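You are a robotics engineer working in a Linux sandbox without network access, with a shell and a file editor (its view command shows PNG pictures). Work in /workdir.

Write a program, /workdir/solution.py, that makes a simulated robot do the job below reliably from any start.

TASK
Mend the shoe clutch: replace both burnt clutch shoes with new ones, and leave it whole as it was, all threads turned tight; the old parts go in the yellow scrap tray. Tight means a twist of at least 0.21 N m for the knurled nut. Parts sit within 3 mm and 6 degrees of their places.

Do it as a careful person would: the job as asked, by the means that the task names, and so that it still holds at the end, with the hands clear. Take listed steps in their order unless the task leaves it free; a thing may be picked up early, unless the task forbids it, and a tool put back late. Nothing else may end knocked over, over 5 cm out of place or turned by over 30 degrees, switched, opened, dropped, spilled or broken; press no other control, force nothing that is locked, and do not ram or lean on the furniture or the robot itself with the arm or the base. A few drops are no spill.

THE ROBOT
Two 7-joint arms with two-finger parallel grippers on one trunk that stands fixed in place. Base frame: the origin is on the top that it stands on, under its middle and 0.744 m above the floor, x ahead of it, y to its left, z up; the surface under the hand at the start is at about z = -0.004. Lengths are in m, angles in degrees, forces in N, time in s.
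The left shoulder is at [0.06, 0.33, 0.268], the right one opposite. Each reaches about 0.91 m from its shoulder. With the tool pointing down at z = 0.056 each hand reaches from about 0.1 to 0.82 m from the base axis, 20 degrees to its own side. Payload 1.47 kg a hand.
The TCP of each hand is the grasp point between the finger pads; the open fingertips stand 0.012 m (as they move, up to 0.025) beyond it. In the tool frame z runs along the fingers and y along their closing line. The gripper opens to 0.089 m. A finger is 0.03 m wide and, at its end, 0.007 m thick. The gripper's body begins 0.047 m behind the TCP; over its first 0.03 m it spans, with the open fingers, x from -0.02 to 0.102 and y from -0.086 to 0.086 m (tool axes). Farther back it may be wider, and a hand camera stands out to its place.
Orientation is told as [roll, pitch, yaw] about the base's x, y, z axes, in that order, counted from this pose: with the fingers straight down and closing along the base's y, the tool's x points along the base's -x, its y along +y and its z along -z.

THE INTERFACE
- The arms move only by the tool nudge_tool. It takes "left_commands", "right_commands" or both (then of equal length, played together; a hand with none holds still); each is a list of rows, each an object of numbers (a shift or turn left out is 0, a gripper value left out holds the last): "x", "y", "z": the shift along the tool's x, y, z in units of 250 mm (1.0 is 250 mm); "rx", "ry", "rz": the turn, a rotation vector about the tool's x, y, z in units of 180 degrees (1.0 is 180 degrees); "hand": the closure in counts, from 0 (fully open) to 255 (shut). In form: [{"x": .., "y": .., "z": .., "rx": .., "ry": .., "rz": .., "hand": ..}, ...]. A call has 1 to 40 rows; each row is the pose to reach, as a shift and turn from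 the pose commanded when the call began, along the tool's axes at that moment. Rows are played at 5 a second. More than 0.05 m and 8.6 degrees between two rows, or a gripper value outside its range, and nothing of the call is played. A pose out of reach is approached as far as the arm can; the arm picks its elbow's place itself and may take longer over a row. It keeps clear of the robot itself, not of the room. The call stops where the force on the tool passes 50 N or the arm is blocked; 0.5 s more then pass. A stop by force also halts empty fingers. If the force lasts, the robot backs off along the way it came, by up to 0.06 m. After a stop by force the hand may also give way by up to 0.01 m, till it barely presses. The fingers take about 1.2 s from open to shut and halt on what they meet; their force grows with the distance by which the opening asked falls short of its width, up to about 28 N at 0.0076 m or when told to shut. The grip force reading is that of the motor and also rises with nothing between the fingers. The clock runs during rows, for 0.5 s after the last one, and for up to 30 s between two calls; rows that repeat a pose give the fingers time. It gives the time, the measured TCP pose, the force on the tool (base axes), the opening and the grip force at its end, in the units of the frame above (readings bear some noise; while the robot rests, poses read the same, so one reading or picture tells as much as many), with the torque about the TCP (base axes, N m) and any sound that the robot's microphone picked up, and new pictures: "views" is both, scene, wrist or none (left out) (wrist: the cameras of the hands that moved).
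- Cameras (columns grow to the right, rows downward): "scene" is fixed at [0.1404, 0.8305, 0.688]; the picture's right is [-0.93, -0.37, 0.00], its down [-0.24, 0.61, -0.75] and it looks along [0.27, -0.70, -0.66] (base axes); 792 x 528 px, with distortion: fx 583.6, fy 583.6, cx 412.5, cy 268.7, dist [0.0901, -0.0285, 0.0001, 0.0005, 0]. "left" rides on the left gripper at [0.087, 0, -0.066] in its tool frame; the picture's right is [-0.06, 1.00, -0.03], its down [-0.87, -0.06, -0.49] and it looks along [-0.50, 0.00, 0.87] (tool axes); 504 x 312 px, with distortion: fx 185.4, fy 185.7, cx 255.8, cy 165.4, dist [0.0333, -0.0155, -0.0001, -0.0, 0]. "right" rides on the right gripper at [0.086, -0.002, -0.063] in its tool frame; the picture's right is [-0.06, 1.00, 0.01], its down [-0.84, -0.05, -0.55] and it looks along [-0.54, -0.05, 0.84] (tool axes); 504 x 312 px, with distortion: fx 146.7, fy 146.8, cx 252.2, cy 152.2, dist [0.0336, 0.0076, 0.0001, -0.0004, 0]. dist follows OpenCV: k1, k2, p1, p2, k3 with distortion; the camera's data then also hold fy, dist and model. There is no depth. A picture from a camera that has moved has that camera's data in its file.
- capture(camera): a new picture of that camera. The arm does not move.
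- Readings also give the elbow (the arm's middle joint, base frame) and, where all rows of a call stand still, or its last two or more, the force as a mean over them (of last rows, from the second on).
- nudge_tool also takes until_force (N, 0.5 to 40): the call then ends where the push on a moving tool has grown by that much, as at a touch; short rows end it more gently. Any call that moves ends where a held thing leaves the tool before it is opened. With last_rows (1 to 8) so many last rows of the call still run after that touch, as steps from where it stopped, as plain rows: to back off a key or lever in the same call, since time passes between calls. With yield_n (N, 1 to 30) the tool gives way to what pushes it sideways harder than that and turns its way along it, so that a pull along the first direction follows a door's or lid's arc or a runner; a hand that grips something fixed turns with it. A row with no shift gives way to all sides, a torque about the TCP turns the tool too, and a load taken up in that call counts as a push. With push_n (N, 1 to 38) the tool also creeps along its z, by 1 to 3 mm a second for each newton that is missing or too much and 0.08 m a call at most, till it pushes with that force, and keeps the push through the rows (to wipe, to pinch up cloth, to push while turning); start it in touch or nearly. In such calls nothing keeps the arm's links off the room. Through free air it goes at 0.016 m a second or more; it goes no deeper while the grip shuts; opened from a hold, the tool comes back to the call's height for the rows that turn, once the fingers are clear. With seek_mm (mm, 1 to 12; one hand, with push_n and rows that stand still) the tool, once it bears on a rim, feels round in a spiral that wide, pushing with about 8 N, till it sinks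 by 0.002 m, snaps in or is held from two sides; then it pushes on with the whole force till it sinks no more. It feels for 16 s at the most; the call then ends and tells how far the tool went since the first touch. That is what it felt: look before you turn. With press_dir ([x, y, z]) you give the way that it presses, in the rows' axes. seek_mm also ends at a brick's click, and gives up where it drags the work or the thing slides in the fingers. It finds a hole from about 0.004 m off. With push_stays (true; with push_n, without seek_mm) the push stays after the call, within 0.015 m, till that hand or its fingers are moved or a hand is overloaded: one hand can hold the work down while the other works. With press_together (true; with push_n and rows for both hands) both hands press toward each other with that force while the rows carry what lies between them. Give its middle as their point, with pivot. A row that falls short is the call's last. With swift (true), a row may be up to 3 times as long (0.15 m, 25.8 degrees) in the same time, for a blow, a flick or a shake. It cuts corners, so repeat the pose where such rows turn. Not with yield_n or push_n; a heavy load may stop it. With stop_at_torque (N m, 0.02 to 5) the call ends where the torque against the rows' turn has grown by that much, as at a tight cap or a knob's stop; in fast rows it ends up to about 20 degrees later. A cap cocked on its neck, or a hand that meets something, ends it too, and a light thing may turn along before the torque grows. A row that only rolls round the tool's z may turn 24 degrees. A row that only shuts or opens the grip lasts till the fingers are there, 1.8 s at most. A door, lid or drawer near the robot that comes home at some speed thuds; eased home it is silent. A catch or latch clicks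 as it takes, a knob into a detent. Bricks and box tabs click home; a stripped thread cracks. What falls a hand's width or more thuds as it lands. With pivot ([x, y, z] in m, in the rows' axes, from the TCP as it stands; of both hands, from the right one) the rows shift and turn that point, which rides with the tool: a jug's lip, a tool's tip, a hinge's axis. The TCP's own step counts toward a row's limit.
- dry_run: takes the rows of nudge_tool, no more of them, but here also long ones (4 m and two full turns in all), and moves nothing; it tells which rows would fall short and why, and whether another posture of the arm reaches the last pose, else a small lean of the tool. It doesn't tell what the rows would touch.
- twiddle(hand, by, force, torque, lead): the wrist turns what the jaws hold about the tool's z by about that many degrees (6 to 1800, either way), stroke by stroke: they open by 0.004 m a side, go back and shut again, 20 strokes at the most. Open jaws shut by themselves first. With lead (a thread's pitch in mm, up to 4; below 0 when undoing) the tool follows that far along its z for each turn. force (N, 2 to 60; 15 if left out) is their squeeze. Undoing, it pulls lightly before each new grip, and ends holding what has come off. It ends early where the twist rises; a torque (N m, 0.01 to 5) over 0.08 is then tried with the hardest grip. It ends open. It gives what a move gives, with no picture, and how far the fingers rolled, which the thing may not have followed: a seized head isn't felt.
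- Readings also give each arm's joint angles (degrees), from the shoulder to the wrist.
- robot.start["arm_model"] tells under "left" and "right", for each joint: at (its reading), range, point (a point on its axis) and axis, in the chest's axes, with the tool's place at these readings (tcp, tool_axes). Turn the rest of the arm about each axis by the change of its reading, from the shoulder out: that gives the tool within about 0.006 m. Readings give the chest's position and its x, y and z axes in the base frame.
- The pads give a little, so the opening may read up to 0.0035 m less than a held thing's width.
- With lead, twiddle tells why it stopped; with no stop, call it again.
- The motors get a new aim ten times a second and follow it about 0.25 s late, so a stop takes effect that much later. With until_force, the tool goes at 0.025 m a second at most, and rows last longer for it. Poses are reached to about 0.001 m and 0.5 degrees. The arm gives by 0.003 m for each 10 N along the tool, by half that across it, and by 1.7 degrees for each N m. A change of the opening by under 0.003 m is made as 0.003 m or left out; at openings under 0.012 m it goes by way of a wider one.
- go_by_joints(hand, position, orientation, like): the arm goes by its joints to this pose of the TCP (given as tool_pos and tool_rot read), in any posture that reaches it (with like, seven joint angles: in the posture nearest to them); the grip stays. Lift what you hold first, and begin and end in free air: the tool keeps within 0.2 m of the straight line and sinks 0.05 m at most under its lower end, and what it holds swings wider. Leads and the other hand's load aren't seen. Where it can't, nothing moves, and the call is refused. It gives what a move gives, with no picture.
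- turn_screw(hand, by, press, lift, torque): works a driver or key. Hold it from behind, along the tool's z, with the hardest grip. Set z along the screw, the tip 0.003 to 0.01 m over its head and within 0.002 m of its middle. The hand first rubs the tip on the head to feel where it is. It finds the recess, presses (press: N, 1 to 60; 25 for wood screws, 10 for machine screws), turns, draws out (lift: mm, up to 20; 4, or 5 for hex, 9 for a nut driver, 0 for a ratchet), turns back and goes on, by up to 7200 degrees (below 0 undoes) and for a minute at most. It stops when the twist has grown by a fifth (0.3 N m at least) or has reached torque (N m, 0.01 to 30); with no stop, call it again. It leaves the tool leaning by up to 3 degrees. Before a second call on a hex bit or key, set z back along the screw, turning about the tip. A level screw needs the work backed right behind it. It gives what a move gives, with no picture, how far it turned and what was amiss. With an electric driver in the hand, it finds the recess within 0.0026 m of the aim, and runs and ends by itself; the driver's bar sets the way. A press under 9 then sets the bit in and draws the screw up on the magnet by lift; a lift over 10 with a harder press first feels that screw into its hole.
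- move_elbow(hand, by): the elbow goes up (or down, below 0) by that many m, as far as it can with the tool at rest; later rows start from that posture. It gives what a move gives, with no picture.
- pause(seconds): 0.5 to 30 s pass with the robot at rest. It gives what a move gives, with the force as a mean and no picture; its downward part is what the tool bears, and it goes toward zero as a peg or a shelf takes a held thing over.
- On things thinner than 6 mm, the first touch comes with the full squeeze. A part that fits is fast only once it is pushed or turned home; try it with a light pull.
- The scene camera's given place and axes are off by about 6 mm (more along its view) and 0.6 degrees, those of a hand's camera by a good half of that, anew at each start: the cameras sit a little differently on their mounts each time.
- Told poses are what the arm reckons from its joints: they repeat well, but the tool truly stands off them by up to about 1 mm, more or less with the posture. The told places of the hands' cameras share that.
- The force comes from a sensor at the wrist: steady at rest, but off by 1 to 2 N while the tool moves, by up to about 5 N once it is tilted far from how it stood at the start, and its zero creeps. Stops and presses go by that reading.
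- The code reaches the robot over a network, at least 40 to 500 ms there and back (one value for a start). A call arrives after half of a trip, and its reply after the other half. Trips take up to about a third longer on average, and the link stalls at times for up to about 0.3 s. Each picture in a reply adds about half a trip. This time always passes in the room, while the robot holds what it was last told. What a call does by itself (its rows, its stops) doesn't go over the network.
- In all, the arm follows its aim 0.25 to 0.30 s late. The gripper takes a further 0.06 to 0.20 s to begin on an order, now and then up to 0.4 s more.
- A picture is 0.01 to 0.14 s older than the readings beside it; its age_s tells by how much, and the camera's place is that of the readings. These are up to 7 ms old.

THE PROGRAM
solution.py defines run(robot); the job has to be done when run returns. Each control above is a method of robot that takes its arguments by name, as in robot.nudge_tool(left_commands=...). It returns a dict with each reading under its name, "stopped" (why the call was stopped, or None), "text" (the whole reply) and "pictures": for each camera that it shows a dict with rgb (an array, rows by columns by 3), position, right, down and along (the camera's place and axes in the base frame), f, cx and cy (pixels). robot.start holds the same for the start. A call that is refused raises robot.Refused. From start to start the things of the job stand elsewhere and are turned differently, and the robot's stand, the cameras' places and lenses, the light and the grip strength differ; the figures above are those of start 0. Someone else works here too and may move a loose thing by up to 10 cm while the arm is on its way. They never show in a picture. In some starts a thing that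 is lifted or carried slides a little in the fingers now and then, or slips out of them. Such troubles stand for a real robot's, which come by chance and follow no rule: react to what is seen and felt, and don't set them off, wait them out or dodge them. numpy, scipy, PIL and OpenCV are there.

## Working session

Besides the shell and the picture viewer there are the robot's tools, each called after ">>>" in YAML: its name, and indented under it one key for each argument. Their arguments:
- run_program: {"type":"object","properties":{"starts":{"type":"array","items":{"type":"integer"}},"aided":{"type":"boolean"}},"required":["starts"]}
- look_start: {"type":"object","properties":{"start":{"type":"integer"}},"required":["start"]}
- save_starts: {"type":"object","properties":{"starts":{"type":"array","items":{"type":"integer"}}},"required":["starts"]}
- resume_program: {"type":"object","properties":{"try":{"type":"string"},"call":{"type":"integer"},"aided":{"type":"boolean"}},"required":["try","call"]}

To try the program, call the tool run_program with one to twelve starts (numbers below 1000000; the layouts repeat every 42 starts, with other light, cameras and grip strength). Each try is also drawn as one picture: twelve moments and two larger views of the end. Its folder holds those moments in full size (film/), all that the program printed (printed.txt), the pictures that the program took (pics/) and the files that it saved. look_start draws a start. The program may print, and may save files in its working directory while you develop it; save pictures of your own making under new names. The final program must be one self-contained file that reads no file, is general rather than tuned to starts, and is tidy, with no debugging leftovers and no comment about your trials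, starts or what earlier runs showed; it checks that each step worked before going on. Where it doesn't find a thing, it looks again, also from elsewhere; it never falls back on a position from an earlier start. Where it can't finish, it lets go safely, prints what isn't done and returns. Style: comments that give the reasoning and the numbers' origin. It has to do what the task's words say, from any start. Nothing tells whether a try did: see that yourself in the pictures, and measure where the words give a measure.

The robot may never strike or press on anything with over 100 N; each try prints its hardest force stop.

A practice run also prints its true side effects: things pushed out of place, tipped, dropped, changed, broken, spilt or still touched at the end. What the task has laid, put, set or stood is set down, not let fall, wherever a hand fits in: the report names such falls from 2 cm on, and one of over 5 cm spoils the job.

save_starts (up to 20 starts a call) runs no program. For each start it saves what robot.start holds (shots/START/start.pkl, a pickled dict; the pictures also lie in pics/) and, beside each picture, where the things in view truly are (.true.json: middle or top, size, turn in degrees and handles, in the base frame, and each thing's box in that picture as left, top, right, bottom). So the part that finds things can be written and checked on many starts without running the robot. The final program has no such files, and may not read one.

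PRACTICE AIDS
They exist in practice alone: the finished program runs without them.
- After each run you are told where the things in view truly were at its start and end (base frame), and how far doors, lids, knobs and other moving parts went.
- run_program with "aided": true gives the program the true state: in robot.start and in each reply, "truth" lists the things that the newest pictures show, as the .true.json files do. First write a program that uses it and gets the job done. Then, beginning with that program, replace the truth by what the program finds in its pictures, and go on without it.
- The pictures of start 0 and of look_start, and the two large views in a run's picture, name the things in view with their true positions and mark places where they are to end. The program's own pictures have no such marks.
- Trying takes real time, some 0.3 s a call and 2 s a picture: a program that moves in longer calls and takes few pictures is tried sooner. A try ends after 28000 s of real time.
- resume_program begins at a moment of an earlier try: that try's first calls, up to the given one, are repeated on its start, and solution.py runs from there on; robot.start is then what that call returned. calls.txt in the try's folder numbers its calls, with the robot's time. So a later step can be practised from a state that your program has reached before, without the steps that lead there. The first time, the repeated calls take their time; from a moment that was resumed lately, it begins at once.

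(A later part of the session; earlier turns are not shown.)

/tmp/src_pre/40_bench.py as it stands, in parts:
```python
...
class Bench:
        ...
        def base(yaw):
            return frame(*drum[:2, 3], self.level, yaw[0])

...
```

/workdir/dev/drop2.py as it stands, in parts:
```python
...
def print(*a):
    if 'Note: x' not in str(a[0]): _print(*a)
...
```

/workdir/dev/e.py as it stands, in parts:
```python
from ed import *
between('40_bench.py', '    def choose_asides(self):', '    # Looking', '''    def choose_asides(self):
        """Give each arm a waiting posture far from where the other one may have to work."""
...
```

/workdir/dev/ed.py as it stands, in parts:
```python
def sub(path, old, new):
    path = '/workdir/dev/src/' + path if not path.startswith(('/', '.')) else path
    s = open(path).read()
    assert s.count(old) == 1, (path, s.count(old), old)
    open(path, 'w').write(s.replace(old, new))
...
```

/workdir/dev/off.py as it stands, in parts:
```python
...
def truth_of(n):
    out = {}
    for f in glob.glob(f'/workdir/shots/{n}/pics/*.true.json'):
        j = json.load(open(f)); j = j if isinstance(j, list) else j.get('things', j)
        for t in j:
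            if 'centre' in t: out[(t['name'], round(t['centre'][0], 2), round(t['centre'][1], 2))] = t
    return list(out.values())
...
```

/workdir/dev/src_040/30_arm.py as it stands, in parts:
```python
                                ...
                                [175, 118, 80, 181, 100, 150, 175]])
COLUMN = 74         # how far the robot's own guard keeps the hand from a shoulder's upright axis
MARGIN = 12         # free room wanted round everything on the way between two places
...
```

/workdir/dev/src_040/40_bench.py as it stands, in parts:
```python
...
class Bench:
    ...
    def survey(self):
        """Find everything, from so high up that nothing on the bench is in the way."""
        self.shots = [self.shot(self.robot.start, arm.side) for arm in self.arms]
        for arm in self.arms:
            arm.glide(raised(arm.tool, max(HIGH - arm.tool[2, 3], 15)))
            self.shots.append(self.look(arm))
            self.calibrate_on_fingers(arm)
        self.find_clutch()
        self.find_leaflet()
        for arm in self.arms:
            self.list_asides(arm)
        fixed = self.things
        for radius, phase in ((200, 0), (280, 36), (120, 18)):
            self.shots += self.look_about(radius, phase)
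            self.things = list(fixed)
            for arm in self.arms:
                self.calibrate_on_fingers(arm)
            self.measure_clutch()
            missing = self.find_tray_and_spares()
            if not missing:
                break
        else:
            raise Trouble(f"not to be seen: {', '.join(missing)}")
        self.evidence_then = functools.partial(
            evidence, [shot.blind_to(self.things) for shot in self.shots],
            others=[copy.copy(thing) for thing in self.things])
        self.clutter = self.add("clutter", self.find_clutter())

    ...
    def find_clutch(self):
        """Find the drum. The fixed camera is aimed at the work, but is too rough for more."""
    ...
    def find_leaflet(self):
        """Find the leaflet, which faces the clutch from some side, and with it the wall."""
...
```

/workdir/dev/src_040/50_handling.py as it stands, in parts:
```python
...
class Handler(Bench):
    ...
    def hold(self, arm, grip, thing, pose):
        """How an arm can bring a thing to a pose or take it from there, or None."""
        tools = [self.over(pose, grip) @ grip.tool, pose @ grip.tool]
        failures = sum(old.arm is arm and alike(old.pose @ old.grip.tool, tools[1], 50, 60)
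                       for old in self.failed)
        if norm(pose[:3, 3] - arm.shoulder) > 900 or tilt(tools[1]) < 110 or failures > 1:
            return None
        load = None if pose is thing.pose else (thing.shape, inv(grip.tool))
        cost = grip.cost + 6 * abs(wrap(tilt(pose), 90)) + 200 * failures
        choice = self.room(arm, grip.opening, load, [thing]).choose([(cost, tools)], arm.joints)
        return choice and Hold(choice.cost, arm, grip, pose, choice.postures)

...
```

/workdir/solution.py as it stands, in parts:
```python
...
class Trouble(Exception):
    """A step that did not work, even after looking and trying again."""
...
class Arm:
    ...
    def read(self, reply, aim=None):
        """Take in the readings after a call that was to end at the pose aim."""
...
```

View /workdir/dev/s1.png

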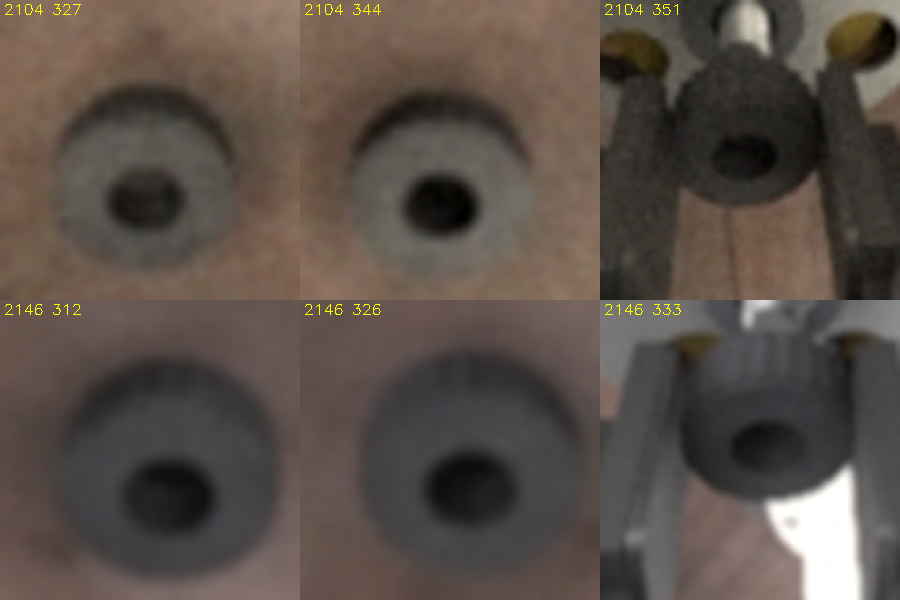

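```bash
cd /workdir/dev && python3 - <<'P'
from ed import *
sub('30_arm.py', '''COLUMN = 74   ''', '''REACH = 900         # from the shoulder, just short of what the robot's data tell
COLUMN = 74   ''')
sub('50_handling.py', 'arm.shoulder) > 900', 'arm.shoulder) > REACH')
sub('40_bench.py', '''        self.find_clutch()
        self.find_leaflet()
''', '''        self.find_clutch()
        if all(norm(self.base.pose[:3, 3] - arm.shoulder) > REACH for arm in self.arms):
            raise Trouble("the clutch is out of reach")
        self.find_leaflet()
''')
P
rm -rf src_041; cp -r src src_041; cd .. && dev/build.sh && cp solution.py dev/final_041.py && awk 'length>100' solution.py; grep -n "REACH" solution.py; grep -n "open(\|pickle\|truth" solution.py
```

```text
2170 lines
686:REACH = 900         # from the shoulder, just short of what the robot's data tell
1333:        if all(norm(self.base.pose[:3, 3] - arm.shoulder) > REACH for arm in self.arms):
1608:        if norm(pose[:3, 3] - arm.shoulder) > REACH or tilt(tools[1]) < 110 or failures > 1:
```

>>> run_program:
  starts: [1084,1085,1086,1087,1088,1089,1090,1091,1092,1093,1094,1095]
  aided: false

```text
start 1084: the program ran to its end; ended at 754 s after 362 calls; force stops 0; side effects: none; picture: runs/041_start1084/film.png
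truly, at the start (base frame, m): side plate middle [0.271, 0.175, 0.052], turned -87.0 degrees; clutch drum middle [0.272, 0.176, 0.05], turned -87.0 degrees; relined clutch shoe middle [0.247, 0.05, 0.001], turned -162.0 degrees; relined clutch shoe middle [0.138, 0.158, 0.001], turned -55.0 degrees; relined clutch shoe middle [0.237, 0.174, 0.035], turned -177.0 degrees; knurled nut middle [0.272, 0.176, 0.081], turned -87.0 degrees; burnt clutch shoe middle [0.287, 0.206, 0.035], turned 63.0 degrees; yellow scrap tray top [0.223, 0.478, -0.005], turned -87.0 degrees; leaflet middle [0.515, 0.167, 0.124], turned -89.0 degrees; wheel hood middle [0.297, -0.241, 0.063], turned -69.0 degrees; yellow scrap tray middle [0.223, 0.478, 0.005], turned -87.0 degrees; peg holder middle [0.374, -0.271, 0.008], turned -69.0 degrees; tool rest middle [0.393, -0.322, 0.031], turned -69.0 degrees
truly, at the end (base frame, m): side plate middle [0.272, 0.175, 0.052], turned -87.0 degrees; clutch drum middle [0.272, 0.175, 0.05], turned -86.0 degrees; relined clutch shoe middle [0.288, 0.207, 0.035], turned 63.0 degrees; knurled nut middle [0.272, 0.176, 0.081], turned 35.0 degrees; burnt clutch shoe middle [0.196, 0.478, 0.005], turned 2.0 degrees; burnt clutch shoe middle [0.246, 0.482, 0.005], turned -177.0 degrees; yellow scrap tray top [0.223, 0.478, -0.005], turned -87.0 degrees; yellow scrap tray middle [0.223, 0.478, 0.005], turned -87.0 degrees; tool rest middle [0.393, -0.322, 0.031], turned -69.0 degrees; wheel hood middle [0.297, -0.241, 0.063], turned -69.0 degrees; peg holder middle [0.374, -0.271, 0.008], turned -69.0 degrees
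The nut took 0.36 N m.
The clutch is mended.

start 1085: the program ran to its end; ended at 867 s after 382 calls; force stops 0; side effects: none; picture: runs/041_start1085/film.png
truly, at the start (base frame, m): side plate middle [0.234, 0.28, 0.06], turned -89.0 degrees; clutch drum middle [0.234, 0.281, 0.059], turned -89.0 degrees; relined clutch shoe middle [0.273, 0.417, 0.01], turned -41.0 degrees; relined clutch shoe middle [0.237, 0.148, 0.01], turned 119.0 degrees; relined clutch shoe middle [0.199, 0.28, 0.044], turned -179.0 degrees; knurled nut middle [0.234, 0.281, 0.089], turned -89.0 degrees; burnt clutch shoe middle [0.251, 0.252, 0.044], turned -59.0 degrees; yellow scrap tray top [0.201, 0.585, 0.004], turned -77.0 degrees; leaflet middle [0.485, 0.402, 0.132], turned -94.0 degrees; wheel hood middle [0.222, -0.181, 0.071], turned -48.0 degrees; tool rest middle [0.341, -0.222, 0.039], turned -48.0 degrees; yellow scrap tray middle [0.201, 0.585, 0.014], turned -77.0 degrees; peg holder middle [0.305, -0.181, 0.017], turned -48.0 degrees
truly, at the end (base frame, m): side plate middle [0.234, 0.28, 0.06], turned -90.0 degrees; clutch drum middle [0.234, 0.28, 0.059], turned -90.0 degrees; knurled nut middle [0.234, 0.281, 0.089], turned -9.0 degrees; burnt clutch shoe middle [0.224, 0.59, 0.014], turned 13.0 degrees; burnt clutch shoe middle [0.175, 0.579, 0.014], turned 13.0 degrees; yellow scrap tray top [0.201, 0.585, 0.004], turned -77.0 degrees; yellow scrap tray middle [0.201, 0.585, 0.014], turned -77.0 degrees; leaflet middle [0.485, 0.402, 0.132], turned -94.0 degrees; tool rest middle [0.341, -0.222, 0.039], turned -48.0 degrees; leaflet middle [0.561, -0.566, 0.132], turned -89.0 degrees; wheel hood middle [0.222, -0.181,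 0.071], turned -48.0 degrees
The nut took 0.38 N m.
The clutch is mended.

start 1086: the program ran to its end; ended at 797 s after 353 calls; force stops 0; side effects: none; picture: runs/041_start1086/film.png
truly, at the start (base frame, m): side plate middle [0.229, 0.153, 0.058], turned -89.0 degrees; clutch drum middle [0.23, 0.153, 0.057], turned -89.0 degrees; relined clutch shoe middle [0.24, -0.109, 0.007], turned 109.0 degrees; relined clutch shoe middle [0.165, 0.014, 0.007], turned 61.0 degrees; knurled nut middle [0.23, 0.153, 0.087], turned -89.0 degrees; burnt clutch shoe middle [0.246, 0.182, 0.041], turned 61.0 degrees; yellow scrap tray top [0.195, 0.458, 0.001], turned -100.0 degrees; leaflet middle [0.511, 0.184, 0.13], turned -80.0 degrees; yellow scrap tray middle [0.195, 0.458, 0.011], turned -100.0 degrees; wheel hood middle [0.234, -0.31, 0.069], turned -100.0 degrees
truly, at the end (base frame, m): side plate middle [0.229, 0.153, 0.058], turned -89.0 degrees; clutch drum middle [0.23, 0.153, 0.057], turned -90.0 degrees; knurled nut middle [0.23, 0.153, 0.087], turned 1.0 degrees; burnt clutch shoe middle [0.17, 0.463, 0.011], turned -10.0 degrees; burnt clutch shoe middle [0.219, 0.455, 0.011], turned -10.0 degrees; yellow scrap tray top [0.195, 0.458, 0.001], turned -100.0 degrees; yellow scrap tray middle [0.195, 0.458, 0.011], turned -100.0 degrees; wheel hood middle [0.234, -0.31, 0.069], turned -100.0 degrees; tool rest middle [0.276, -0.429, 0.037], turned -100.0 degrees; peg holder middle [0.285, -0.375, 0.014], turned -100.0 degrees
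The nut took 0.36 N m.
The clutch is mended.

start 1087: the program ran to its end; ended at 801 s after 391 calls; force stops 0; side effects: none; picture: runs/041_start1087/film.png
truly, at the start (base frame, m): side plate middle [0.225, 0.285, 0.058], turned -79.0 degrees; clutch drum middle [0.226, 0.286, 0.057], turned -79.0 degrees; relined clutch shoe middle [0.253, 0.104, 0.007], turned 11.0 degrees; relined clutch shoe middle [0.131, 0.007, 0.007], turned 178.0 degrees; relined clutch shoe middle [0.191, 0.279, 0.041], turned -169.0 degrees; knurled nut middle [0.226, 0.286, 0.087], turned -79.0 degrees; yellow scrap tray top [0.184, 0.572, 0.001], turned -90.0 degrees; leaflet middle [0.497, 0.256, 0.13], turned -77.0 degrees; wheel hood middle [0.295, -0.162, 0.069], turned -75.0 degrees; yellow scrap tray middle [0.184, 0.572, 0.011], turned -90.0 degrees; peg holder middle [0.368, -0.199, 0.014], turned -75.0 degrees; tool rest middle [0.383, -0.252, 0.037], turned -75.0 degrees
truly, at the end (base frame, m): side plate middle [0.225, 0.286, 0.058], turned -79.0 degrees; clutch drum middle [0.225, 0.286, 0.057], turned -80.0 degrees; relined clutch shoe middle [0.237, 0.319, 0.041], turned 71.0 degrees; knurled nut middle [0.226, 0.286, 0.087], turned -28.0 degrees; burnt clutch shoe middle [0.156, 0.57, 0.011], turned 1.0 degrees; burnt clutch shoe middle [0.205, 0.572, 0.011], turned 1.0 degrees; yellow scrap tray top [0.184, 0.572, 0.001], turned -90.0 degrees; yellow scrap tray middle [0.184, 0.572, 0.011], turned -90.0 degrees; tool rest middle [0.383, -0.252, 0.037], turned -75.0 degrees; wheel hood middle [0.295, -0.162, 0.069], turned -75.0 degrees
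The nut took 0.35 N m.
The clutch is mended.

start 1088: the program ran to its end; ended at 742 s after 358 calls; force stops 0; side effects: none; picture: runs/041_start1088/film.png
truly, at the start (base frame, m): side plate middle [0.242, 0.12, 0.057], turned -95.0 degrees; clutch drum middle [0.242, 0.12, 0.056], turned -95.0 degrees; relined clutch shoe middle [0.297, -0.047, 0.006], turned 170.0 degrees; relined clutch shoe middle [0.202, -0.098, 0.006], turned -47.0 degrees; knurled nut middle [0.242, 0.12, 0.086], turned -95.0 degrees; yellow scrap tray top [0.242, 0.415, 0.0], turned -85.0 degrees; leaflet middle [0.519, 0.005, 0.129], turned -104.0 degrees; yellow scrap tray middle [0.242, 0.415, 0.01], turned -85.0 degrees
truly, at the end (base frame, m): side plate middle [0.242, 0.12, 0.057], turned -96.0 degrees; clutch drum middle [0.242, 0.12, 0.056], turned -96.0 degrees; relined clutch shoe middle [0.262, 0.149, 0.04], turned 54.0 degrees; relined clutch shoe middle [0.207, 0.123, 0.04], turned 175.0 degrees; knurled nut middle [0.242, 0.12, 0.086], turned 14.0 degrees; burnt clutch shoe middle [0.216, 0.413, 0.01], turned 5.0 degrees; burnt clutch shoe middle [0.265, 0.418, 0.01], turned 5.0 degrees; yellow scrap tray top [0.242, 0.415, 0.0], turned -85.0 degrees; yellow scrap tray middle [0.242, 0.415, 0.01], turned -85.0 degrees; leaflet middle [0.519, 0.005, 0.129], turned -104.0 degrees
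The nut took 0.37 N m.
The clutch is mended.

start 1089: the program ran to its end; ended at 886 s after 356 calls; force stops 0; side effects: none; picture: runs/041_start1089/film.png
truly, at the start (base frame, m): side plate middle [0.273, 0.155, 0.053], turned -139.0 degrees; clutch drum middle [0.274, 0.155, 0.051], turned -139.0 degrees; relined clutch shoe middle [0.138, 0.221, 0.002], turned -149.0 degrees; relined clutch shoe middle [0.157, 0.081, 0.002], turned -141.0 degrees; relined clutch shoe middle [0.251, 0.182, 0.036], turned 131.0 degrees; knurled nut middle [0.274, 0.155, 0.082], turned -139.0 degrees; burnt clutch shoe middle [0.307, 0.162, 0.036], turned 11.0 degrees; yellow scrap tray top [0.485, 0.354, -0.004], turned -134.0 degrees; leaflet middle [0.425, -0.059, 0.125], turned -152.0 degrees; yellow scrap tray middle [0.485, 0.354, 0.006], turned -134.0 degrees
truly, at the end (base frame, m): side plate middle [0.273, 0.156, 0.053], turned -139.0 degrees; clutch drum middle [0.274, 0.155, 0.051], turned -139.0 degrees; knurled nut middle [0.274, 0.155, 0.082], turned -61.0 degrees; burnt clutch shoe middle [0.503, 0.341, 0.006], turned -43.0 degrees; burnt clutch shoe middle [0.468, 0.371, 0.006], turned -44.0 degrees; yellow scrap tray top [0.485, 0.354, -0.004], turned -134.0 degrees; yellow scrap tray middle [0.485, 0.354, 0.006], turned -134.0 degrees; leaflet middle [0.425, -0.059, 0.125], turned -152.0 degrees
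The nut took 0.36 N m.
The clutch is mended.

start 1090: the program ran to its end; ended at 1075 s after 415 calls; force stops 0; side effects: none; picture: runs/041_start1090/film.png
truly, at the start (base frame, m): side plate middle [0.256, 0.185, 0.051], turned -84.0 degrees; clutch drum middle [0.257, 0.185, 0.05], turned -84.0 degrees; relined clutch shoe middle [0.245, -0.013, 0.0], turned -128.0 degrees; relined clutch shoe middle [0.315, 0.07, 0.0], turned 19.0 degrees; relined clutch shoe middle [0.222, 0.182, 0.034], turned -174.0 degrees; knurled nut middle [0.257, 0.185, 0.08], turned -84.0 degrees; burnt clutch shoe middle [0.27, 0.216, 0.034], turned 66.0 degrees; yellow scrap tray top [0.242, 0.483, -0.006], turned -93.0 degrees; leaflet middle [0.545, 0.14, 0.123], turned -91.0 degrees; wheel hood middle [0.29, -0.178, 0.062], turned -85.0 degrees; yellow scrap tray middle [0.242, 0.483, 0.004], turned -93.0 degrees
truly, at the end (base frame, m): side plate middle [0.257, 0.185, 0.051], turned -84.0 degrees; clutch drum middle [0.257, 0.186, 0.05], turned -84.0 degrees; relined clutch shoe middle [0.271, 0.218, 0.034], turned 66.0 degrees; relined clutch shoe middle [0.278, 0.157, 0.034], turned -54.0 degrees; knurled nut middle [0.257, 0.185, 0.08], turned -65.0 degrees; burnt clutch shoe middle [0.215, 0.485, 0.004], turned -3.0 degrees; burnt clutch shoe middle [0.266, 0.483, 0.004], turned -3.0 degrees; yellow scrap tray top [0.242, 0.483, -0.006], turned -93.0 degrees; yellow scrap tray middle [0.242, 0.483, 0.004], turned -93.0 degrees; tool rest middle [0.362, -0.282, 0.03], turned -85.0 degrees; wheel hood middle [0.29, -0.178, 0.062], turned -85.0 degrees; leaflet middle [0.545, 0.14, 0.123], turned -91.0 degrees; peg holder middle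 [0.357, -0.227, 0.007], turned -85.0 degrees
Note: the drum slipped out of the fingers; looking for it.
Note: the burnt shoe slipped out of the fingers; looking for it.
The nut took 0.36 N m.
The clutch is mended.

start 1091: the program ran to its end; ended at 874 s after 390 calls; force stops 0; side effects: none; picture: runs/041_start1091/film.png
truly, at the start (base frame, m): side plate middle [0.255, 0.193, 0.052], turned -85.0 degrees; clutch drum middle [0.256, 0.193, 0.051], turned -85.0 degrees; relined clutch shoe middle [0.313, -0.027, 0.001], turned 65.0 degrees; relined clutch shoe middle [0.172, -0.048, 0.001], turned -27.0 degrees; relined clutch shoe middle [0.221, 0.19, 0.035], turned -175.0 degrees; knurled nut middle [0.256, 0.193, 0.081], turned -85.0 degrees; burnt clutch shoe middle [0.27, 0.224, 0.035], turned 65.0 degrees; yellow scrap tray top [0.201, 0.475, -0.005], turned -72.0 degrees; wheel hood middle [0.341, -0.205, 0.063], turned -121.0 degrees; leaflet middle [0.478, 0.322, 0.124], turned -69.0 degrees; yellow scrap tray middle [0.201, 0.475, 0.005], turned -72.0 degrees
truly, at the end (base frame, m): side plate middle [0.255, 0.193, 0.052], turned -85.0 degrees; clutch drum middle [0.256, 0.193, 0.051], turned -85.0 degrees; knurled nut middle [0.256, 0.193, 0.081], turned 53.0 degrees; burnt clutch shoe middle [0.176, 0.467, 0.005], turned 19.0 degrees; burnt clutch shoe middle [0.222, 0.483, 0.005], turned 18.0 degrees; yellow scrap tray top [0.201, 0.475, -0.005], turned -72.0 degrees; yellow scrap tray middle [0.201, 0.475, 0.005], turned -72.0 degrees; leaflet middle [0.478, 0.322, 0.124], turned -69.0 degrees; tool rest middle [0.337, -0.331, 0.031], turned -121.0 degrees; wheel hood middle [0.341, -0.205, 0.063],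 turned -121.0 degrees; peg holder middle [0.365, -0.283, 0.008], turned -121.0 degrees
The nut took 0.31 N m.
The clutch is mended.

start 1092: the program ran to its end; ended at 798 s after 347 calls; force stops 0; side effects: none; picture: runs/041_start1092/film.png
truly, at the start (base frame, m): side plate middle [0.284, 0.101, 0.059], turned -90.0 degrees; clutch drum middle [0.285, 0.101, 0.058], turned -90.0 degrees; relined clutch shoe middle [0.305, -0.019, 0.008], turned -68.0 degrees; relined clutch shoe middle [0.233, -0.16, 0.008], turned -24.0 degrees; knurled nut middle [0.285, 0.101, 0.088], turned -90.0 degrees; burnt clutch shoe middle [0.302, 0.072, 0.042], turned -60.0 degrees; burnt clutch shoe middle [0.301, 0.13, 0.042], turned 60.0 degrees; yellow scrap tray top [0.249, 0.406, 0.002], turned -97.0 degrees; leaflet middle [0.569, -0.004, 0.131], turned -97.0 degrees; yellow scrap tray middle [0.249, 0.406, 0.012], turned -97.0 degrees
truly, at the end (base frame, m): side plate middle [0.284, 0.101, 0.059], turned -89.0 degrees; clutch drum middle [0.284, 0.101, 0.058], turned -89.0 degrees; relined clutch shoe middle [0.302, 0.132, 0.042], turned 61.0 degrees; relined clutch shoe middle [0.302, 0.071, 0.042], turned -59.0 degrees; relined clutch shoe middle [0.25, 0.101, 0.042], turned -180.0 degrees; knurled nut middle [0.285, 0.101, 0.088], turned 29.0 degrees; burnt clutch shoe middle [0.223, 0.409, 0.012], turned -7.0 degrees; burnt clutch shoe middle [0.27, 0.404, 0.012], turned -7.0 degrees; yellow scrap tray top [0.249, 0.406, 0.002], turned -97.0 degrees; yellow scrap tray middle [0.249, 0.406, 0.012], turned -97.0 degrees; leaflet middle [0.569, -0.004, 0.131], turned -97.0 degrees
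The nut took 0.38 N m.
The clutch is mended.

start 1093: the program ran to its end; ended at 725 s after 332 calls; force stops 0; side effects: none; picture: runs/041_start1093/film.png
truly, at the start (base frame, m): side plate middle [0.279, 0.164, 0.059], turned -146.0 degrees; clutch drum middle [0.28, 0.164, 0.058], turned -146.0 degrees; relined clutch shoe middle [0.188, 0.063, 0.009], turned 48.0 degrees; relined clutch shoe middle [0.165, -0.001, 0.009], turned 54.0 degrees; relined clutch shoe middle [0.26, 0.193, 0.043], turned 124.0 degrees; knurled nut middle [0.28, 0.164, 0.088], turned -146.0 degrees; burnt clutch shoe middle [0.265, 0.134, 0.043], turned -116.0 degrees; yellow scrap tray top [0.506, 0.355, 0.003], turned -135.0 degrees; leaflet middle [0.466, -0.033, 0.131], turned -150.0 degrees; yellow scrap tray middle [0.506, 0.355, 0.013], turned -135.0 degrees
truly, at the end (base frame, m): side plate middle [0.279, 0.164, 0.059], turned -147.0 degrees; clutch drum middle [0.28, 0.164, 0.058], turned -147.0 degrees; relined clutch shoe middle [0.264, 0.133, 0.043], turned -117.0 degrees; knurled nut middle [0.28, 0.164, 0.088], turned -100.0 degrees; burnt clutch shoe middle [0.489, 0.373, 0.013], turned -44.0 degrees; burnt clutch shoe middle [0.522, 0.339, 0.013], turned -45.0 degrees; yellow scrap tray top [0.506, 0.355, 0.003], turned -135.0 degrees; yellow scrap tray middle [0.506, 0.355, 0.013], turned -135.0 degrees; leaflet middle [0.466, -0.033, 0.131], turned -150.0 degrees
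The nut took 0.32 N m.
The clutch is mended.

start 1094: the program ran to its end; ended at 60 s after 30 calls; force stops 0; side effects: none; picture: runs/041_start1094/film.png
truly, at the start (base frame, m): side plate middle [0.225, 0.957, 0.06], turned -92.0 degrees; clutch drum middle [0.226, 0.958, 0.059], turned -92.0 degrees; relined clutch shoe middle [0.262, 0.705, 0.01], turned 131.0 degrees; relined clutch shoe middle [0.102, 0.952, 0.01], turned 136.0 degrees; knurled nut middle [0.226, 0.958, 0.089], turned -92.0 degrees; yellow scrap tray top [0.224, 1.268, 0.004], turned -105.0 degrees; leaflet middle [0.521, 0.099, 0.132], turned -92.0 degrees; wheel flange middle [0.173, -0.049, 0.033], turned 178.0 degrees; wheel flange middle [0.17, -0.149, 0.033], turned -2.0 degrees; wheel hood middle [0.255, 0.516, 0.072], turned -98.0 degrees; wheel rack middle [0.171, -0.131, 0.016], turned -92.0 degrees; grinding wheel middle [0.168, -0.246, 0.072], turned -2.0 degrees
truly, at the end (base frame, m): side plate middle [0.225, 0.957, 0.06], turned -92.0 degrees; clutch drum middle [0.226, 0.958, 0.059], turned -92.0 degrees; relined clutch shoe middle [0.262, 0.705, 0.01], turned 131.0 degrees; relined clutch shoe middle [0.102, 0.952, 0.01], turned 136.0 degrees; knurled nut middle [0.226, 0.958, 0.089], turned -92.0 degrees; yellow scrap tray top [0.224, 1.268, 0.004], turned -105.0 degrees; leaflet middle [0.482, 0.921, 0.132], turned -76.0 degrees; wheel hood middle [0.255, 0.516, 0.072], turned -98.0 degrees; grinding wheel middle [0.168, -0.246, 0.072], turned -2.0 degrees
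Stopped: the tray is out of reach. Not done: find the parts, undo the nut, take off the drum, find the side plate, take off the side plate, find the burnt shoes, lay the burnt shoes in the tray, fit the new shoes, put back the side plate, put back the drum, tighten the nut, check the tray.

start 1095: the program ran to its end; ended at 732 s after 338 calls; force stops 0; side effects: none; picture: runs/041_start1095/film.png
truly, at the start (base frame, m): side plate middle [0.2, 0.172, 0.053], turned -143.0 degrees; clutch drum middle [0.201, 0.172, 0.052], turned -143.0 degrees; relined clutch shoe middle [0.254, 0.289, 0.002], turned 65.0 degrees; relined clutch shoe middle [0.121, 0.105, 0.002], turned 34.0 degrees; knurled nut middle [0.201, 0.172, 0.082], turned -143.0 degrees; yellow scrap tray top [0.441, 0.373, -0.004], turned -155.0 degrees; leaflet middle [0.422, -0.015, 0.125], turned -140.0 degrees; yellow scrap tray middle [0.441, 0.373, 0.006], turned -155.0 degrees
truly, at the end (base frame, m): side plate middle [0.2, 0.172, 0.053], turned -143.0 degrees; clutch drum middle [0.201, 0.172, 0.052], turned -144.0 degrees; relined clutch shoe middle [0.235, 0.176, 0.036], turned 7.0 degrees; knurled nut middle [0.201, 0.172, 0.082], turned -33.0 degrees; burnt clutch shoe middle [0.449, 0.353, 0.006], turned -64.0 degrees; burnt clutch shoe middle [0.431, 0.394, 0.006], turned -65.0 degrees; yellow scrap tray top [0.441, 0.373, -0.004], turned -155.0 degrees; yellow scrap tray middle [0.441, 0.373, 0.006], turned -155.0 degrees; leaflet middle [0.422, -0.015, 0.125], turned -140.0 degrees
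The nut took 0.39 N m.
The clutch is mended.
```

```bash
cd /workdir/dev; cat > e43.py <<'P'
from off import *
R=[]
for d in sorted(glob.glob('/workdir/shots/*'),key=lambda d:int(os.path.basename(d)) if os.path.basename(d).isdigit() else -1):
    n=os.path.basename(d)
    if not n.isdigit(): continue
    tr=truth_of(n); S=np.array([[.06,.33],[.06,-.33]])
    g=lambda k:[round(float(norm(S-np.array(t['centre'][:2]),axis=1).min()),2) for t in tr if k in t['name']][:1]
    R.append((int(n),g('drum'),g('tray')))
print(len(R)); print(np.histogram([r[2][0] for r in R if r[2]],np.arange(0,1.5,.1))[0]); print([r for r in R if not r[1] or r[1][0]>.36 or (r[2] and r[2][0]>.55)])
P
python3 e43.py
```

```text
104
[ 0 12 48 22 15  0  0  0  0  0  0  0  0  0]
[(13, [0.37], [0.22]), (55, [0.37], [0.22]), (68, [0.76], []), (80, [0.67], []), (97, [0.37], [0.22])]
```

View /workdir/runs/041_start1094/film.png

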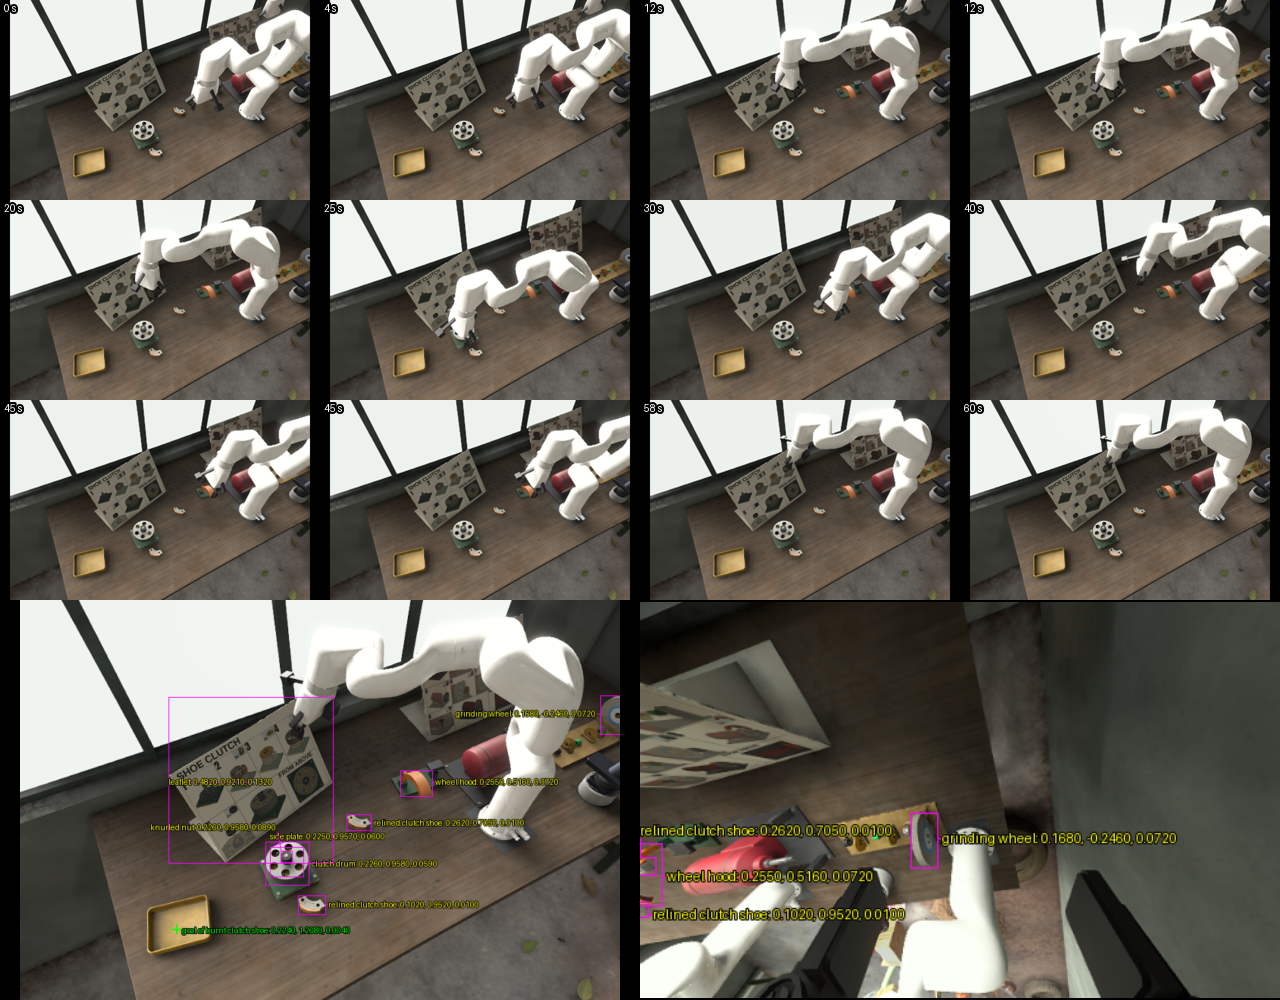

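View /workdir/runs/041_start1090/film.png

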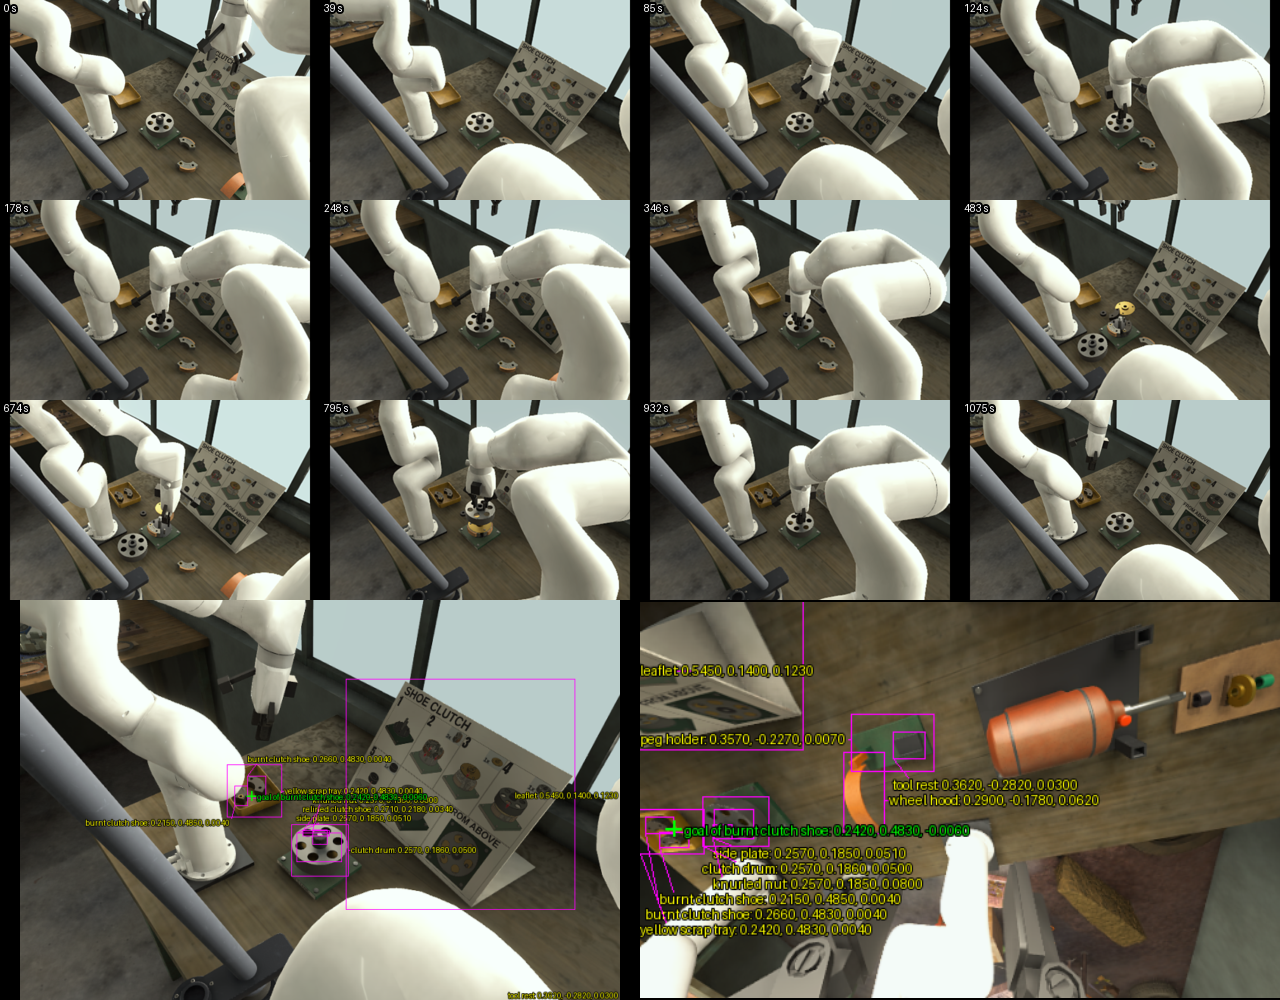

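```bash
cd /workdir && cmp solution.py dev/final_041.py && grep -n -i -E "trial|layout|earlier|debug|todo|practice|\bstarts\b|\bruns\b" solution.py; grep -n "print(" solution.py; python3 - <<'P'
import ast,re,collections
s=open('/workdir/solution.py').read(); t=ast.parse(s)
words=collections.Counter(re.findall(r'[A-Za-z_][A-Za-z_0-9]*',s))
names={n.name for n in ast.walk(t) if isinstance(n,(ast.FunctionDef,ast.ClassDef))}|{n.id for n in ast.walk(t) if isinstance(n,ast.Name) and isinstance(n.ctx,ast.Store)}|{n.attr for n in ast.walk(t) if isinstance(n,ast.Attribute) and isinstance(n.ctx,ast.Store)}
print('unused:',[n for n in names if words[n]<2])
P
```

```text
1033:# The clutch is bolted square to the bench. The wall runs 535 mm behind it, on the leaflet's
1595:        The way down runs in the plane of the pads, which leans if the part does.
1723:            print(f"Note: {slip}; looking for it.")
2041:        print(f"The nut took {twist:.2f} N m.")
2166:        print("The clutch is mended.")
2168:        print(f"Stopped: {trouble}. Not done: {', '.join(name for name, _ in steps)}.")
unused: ['run']
```

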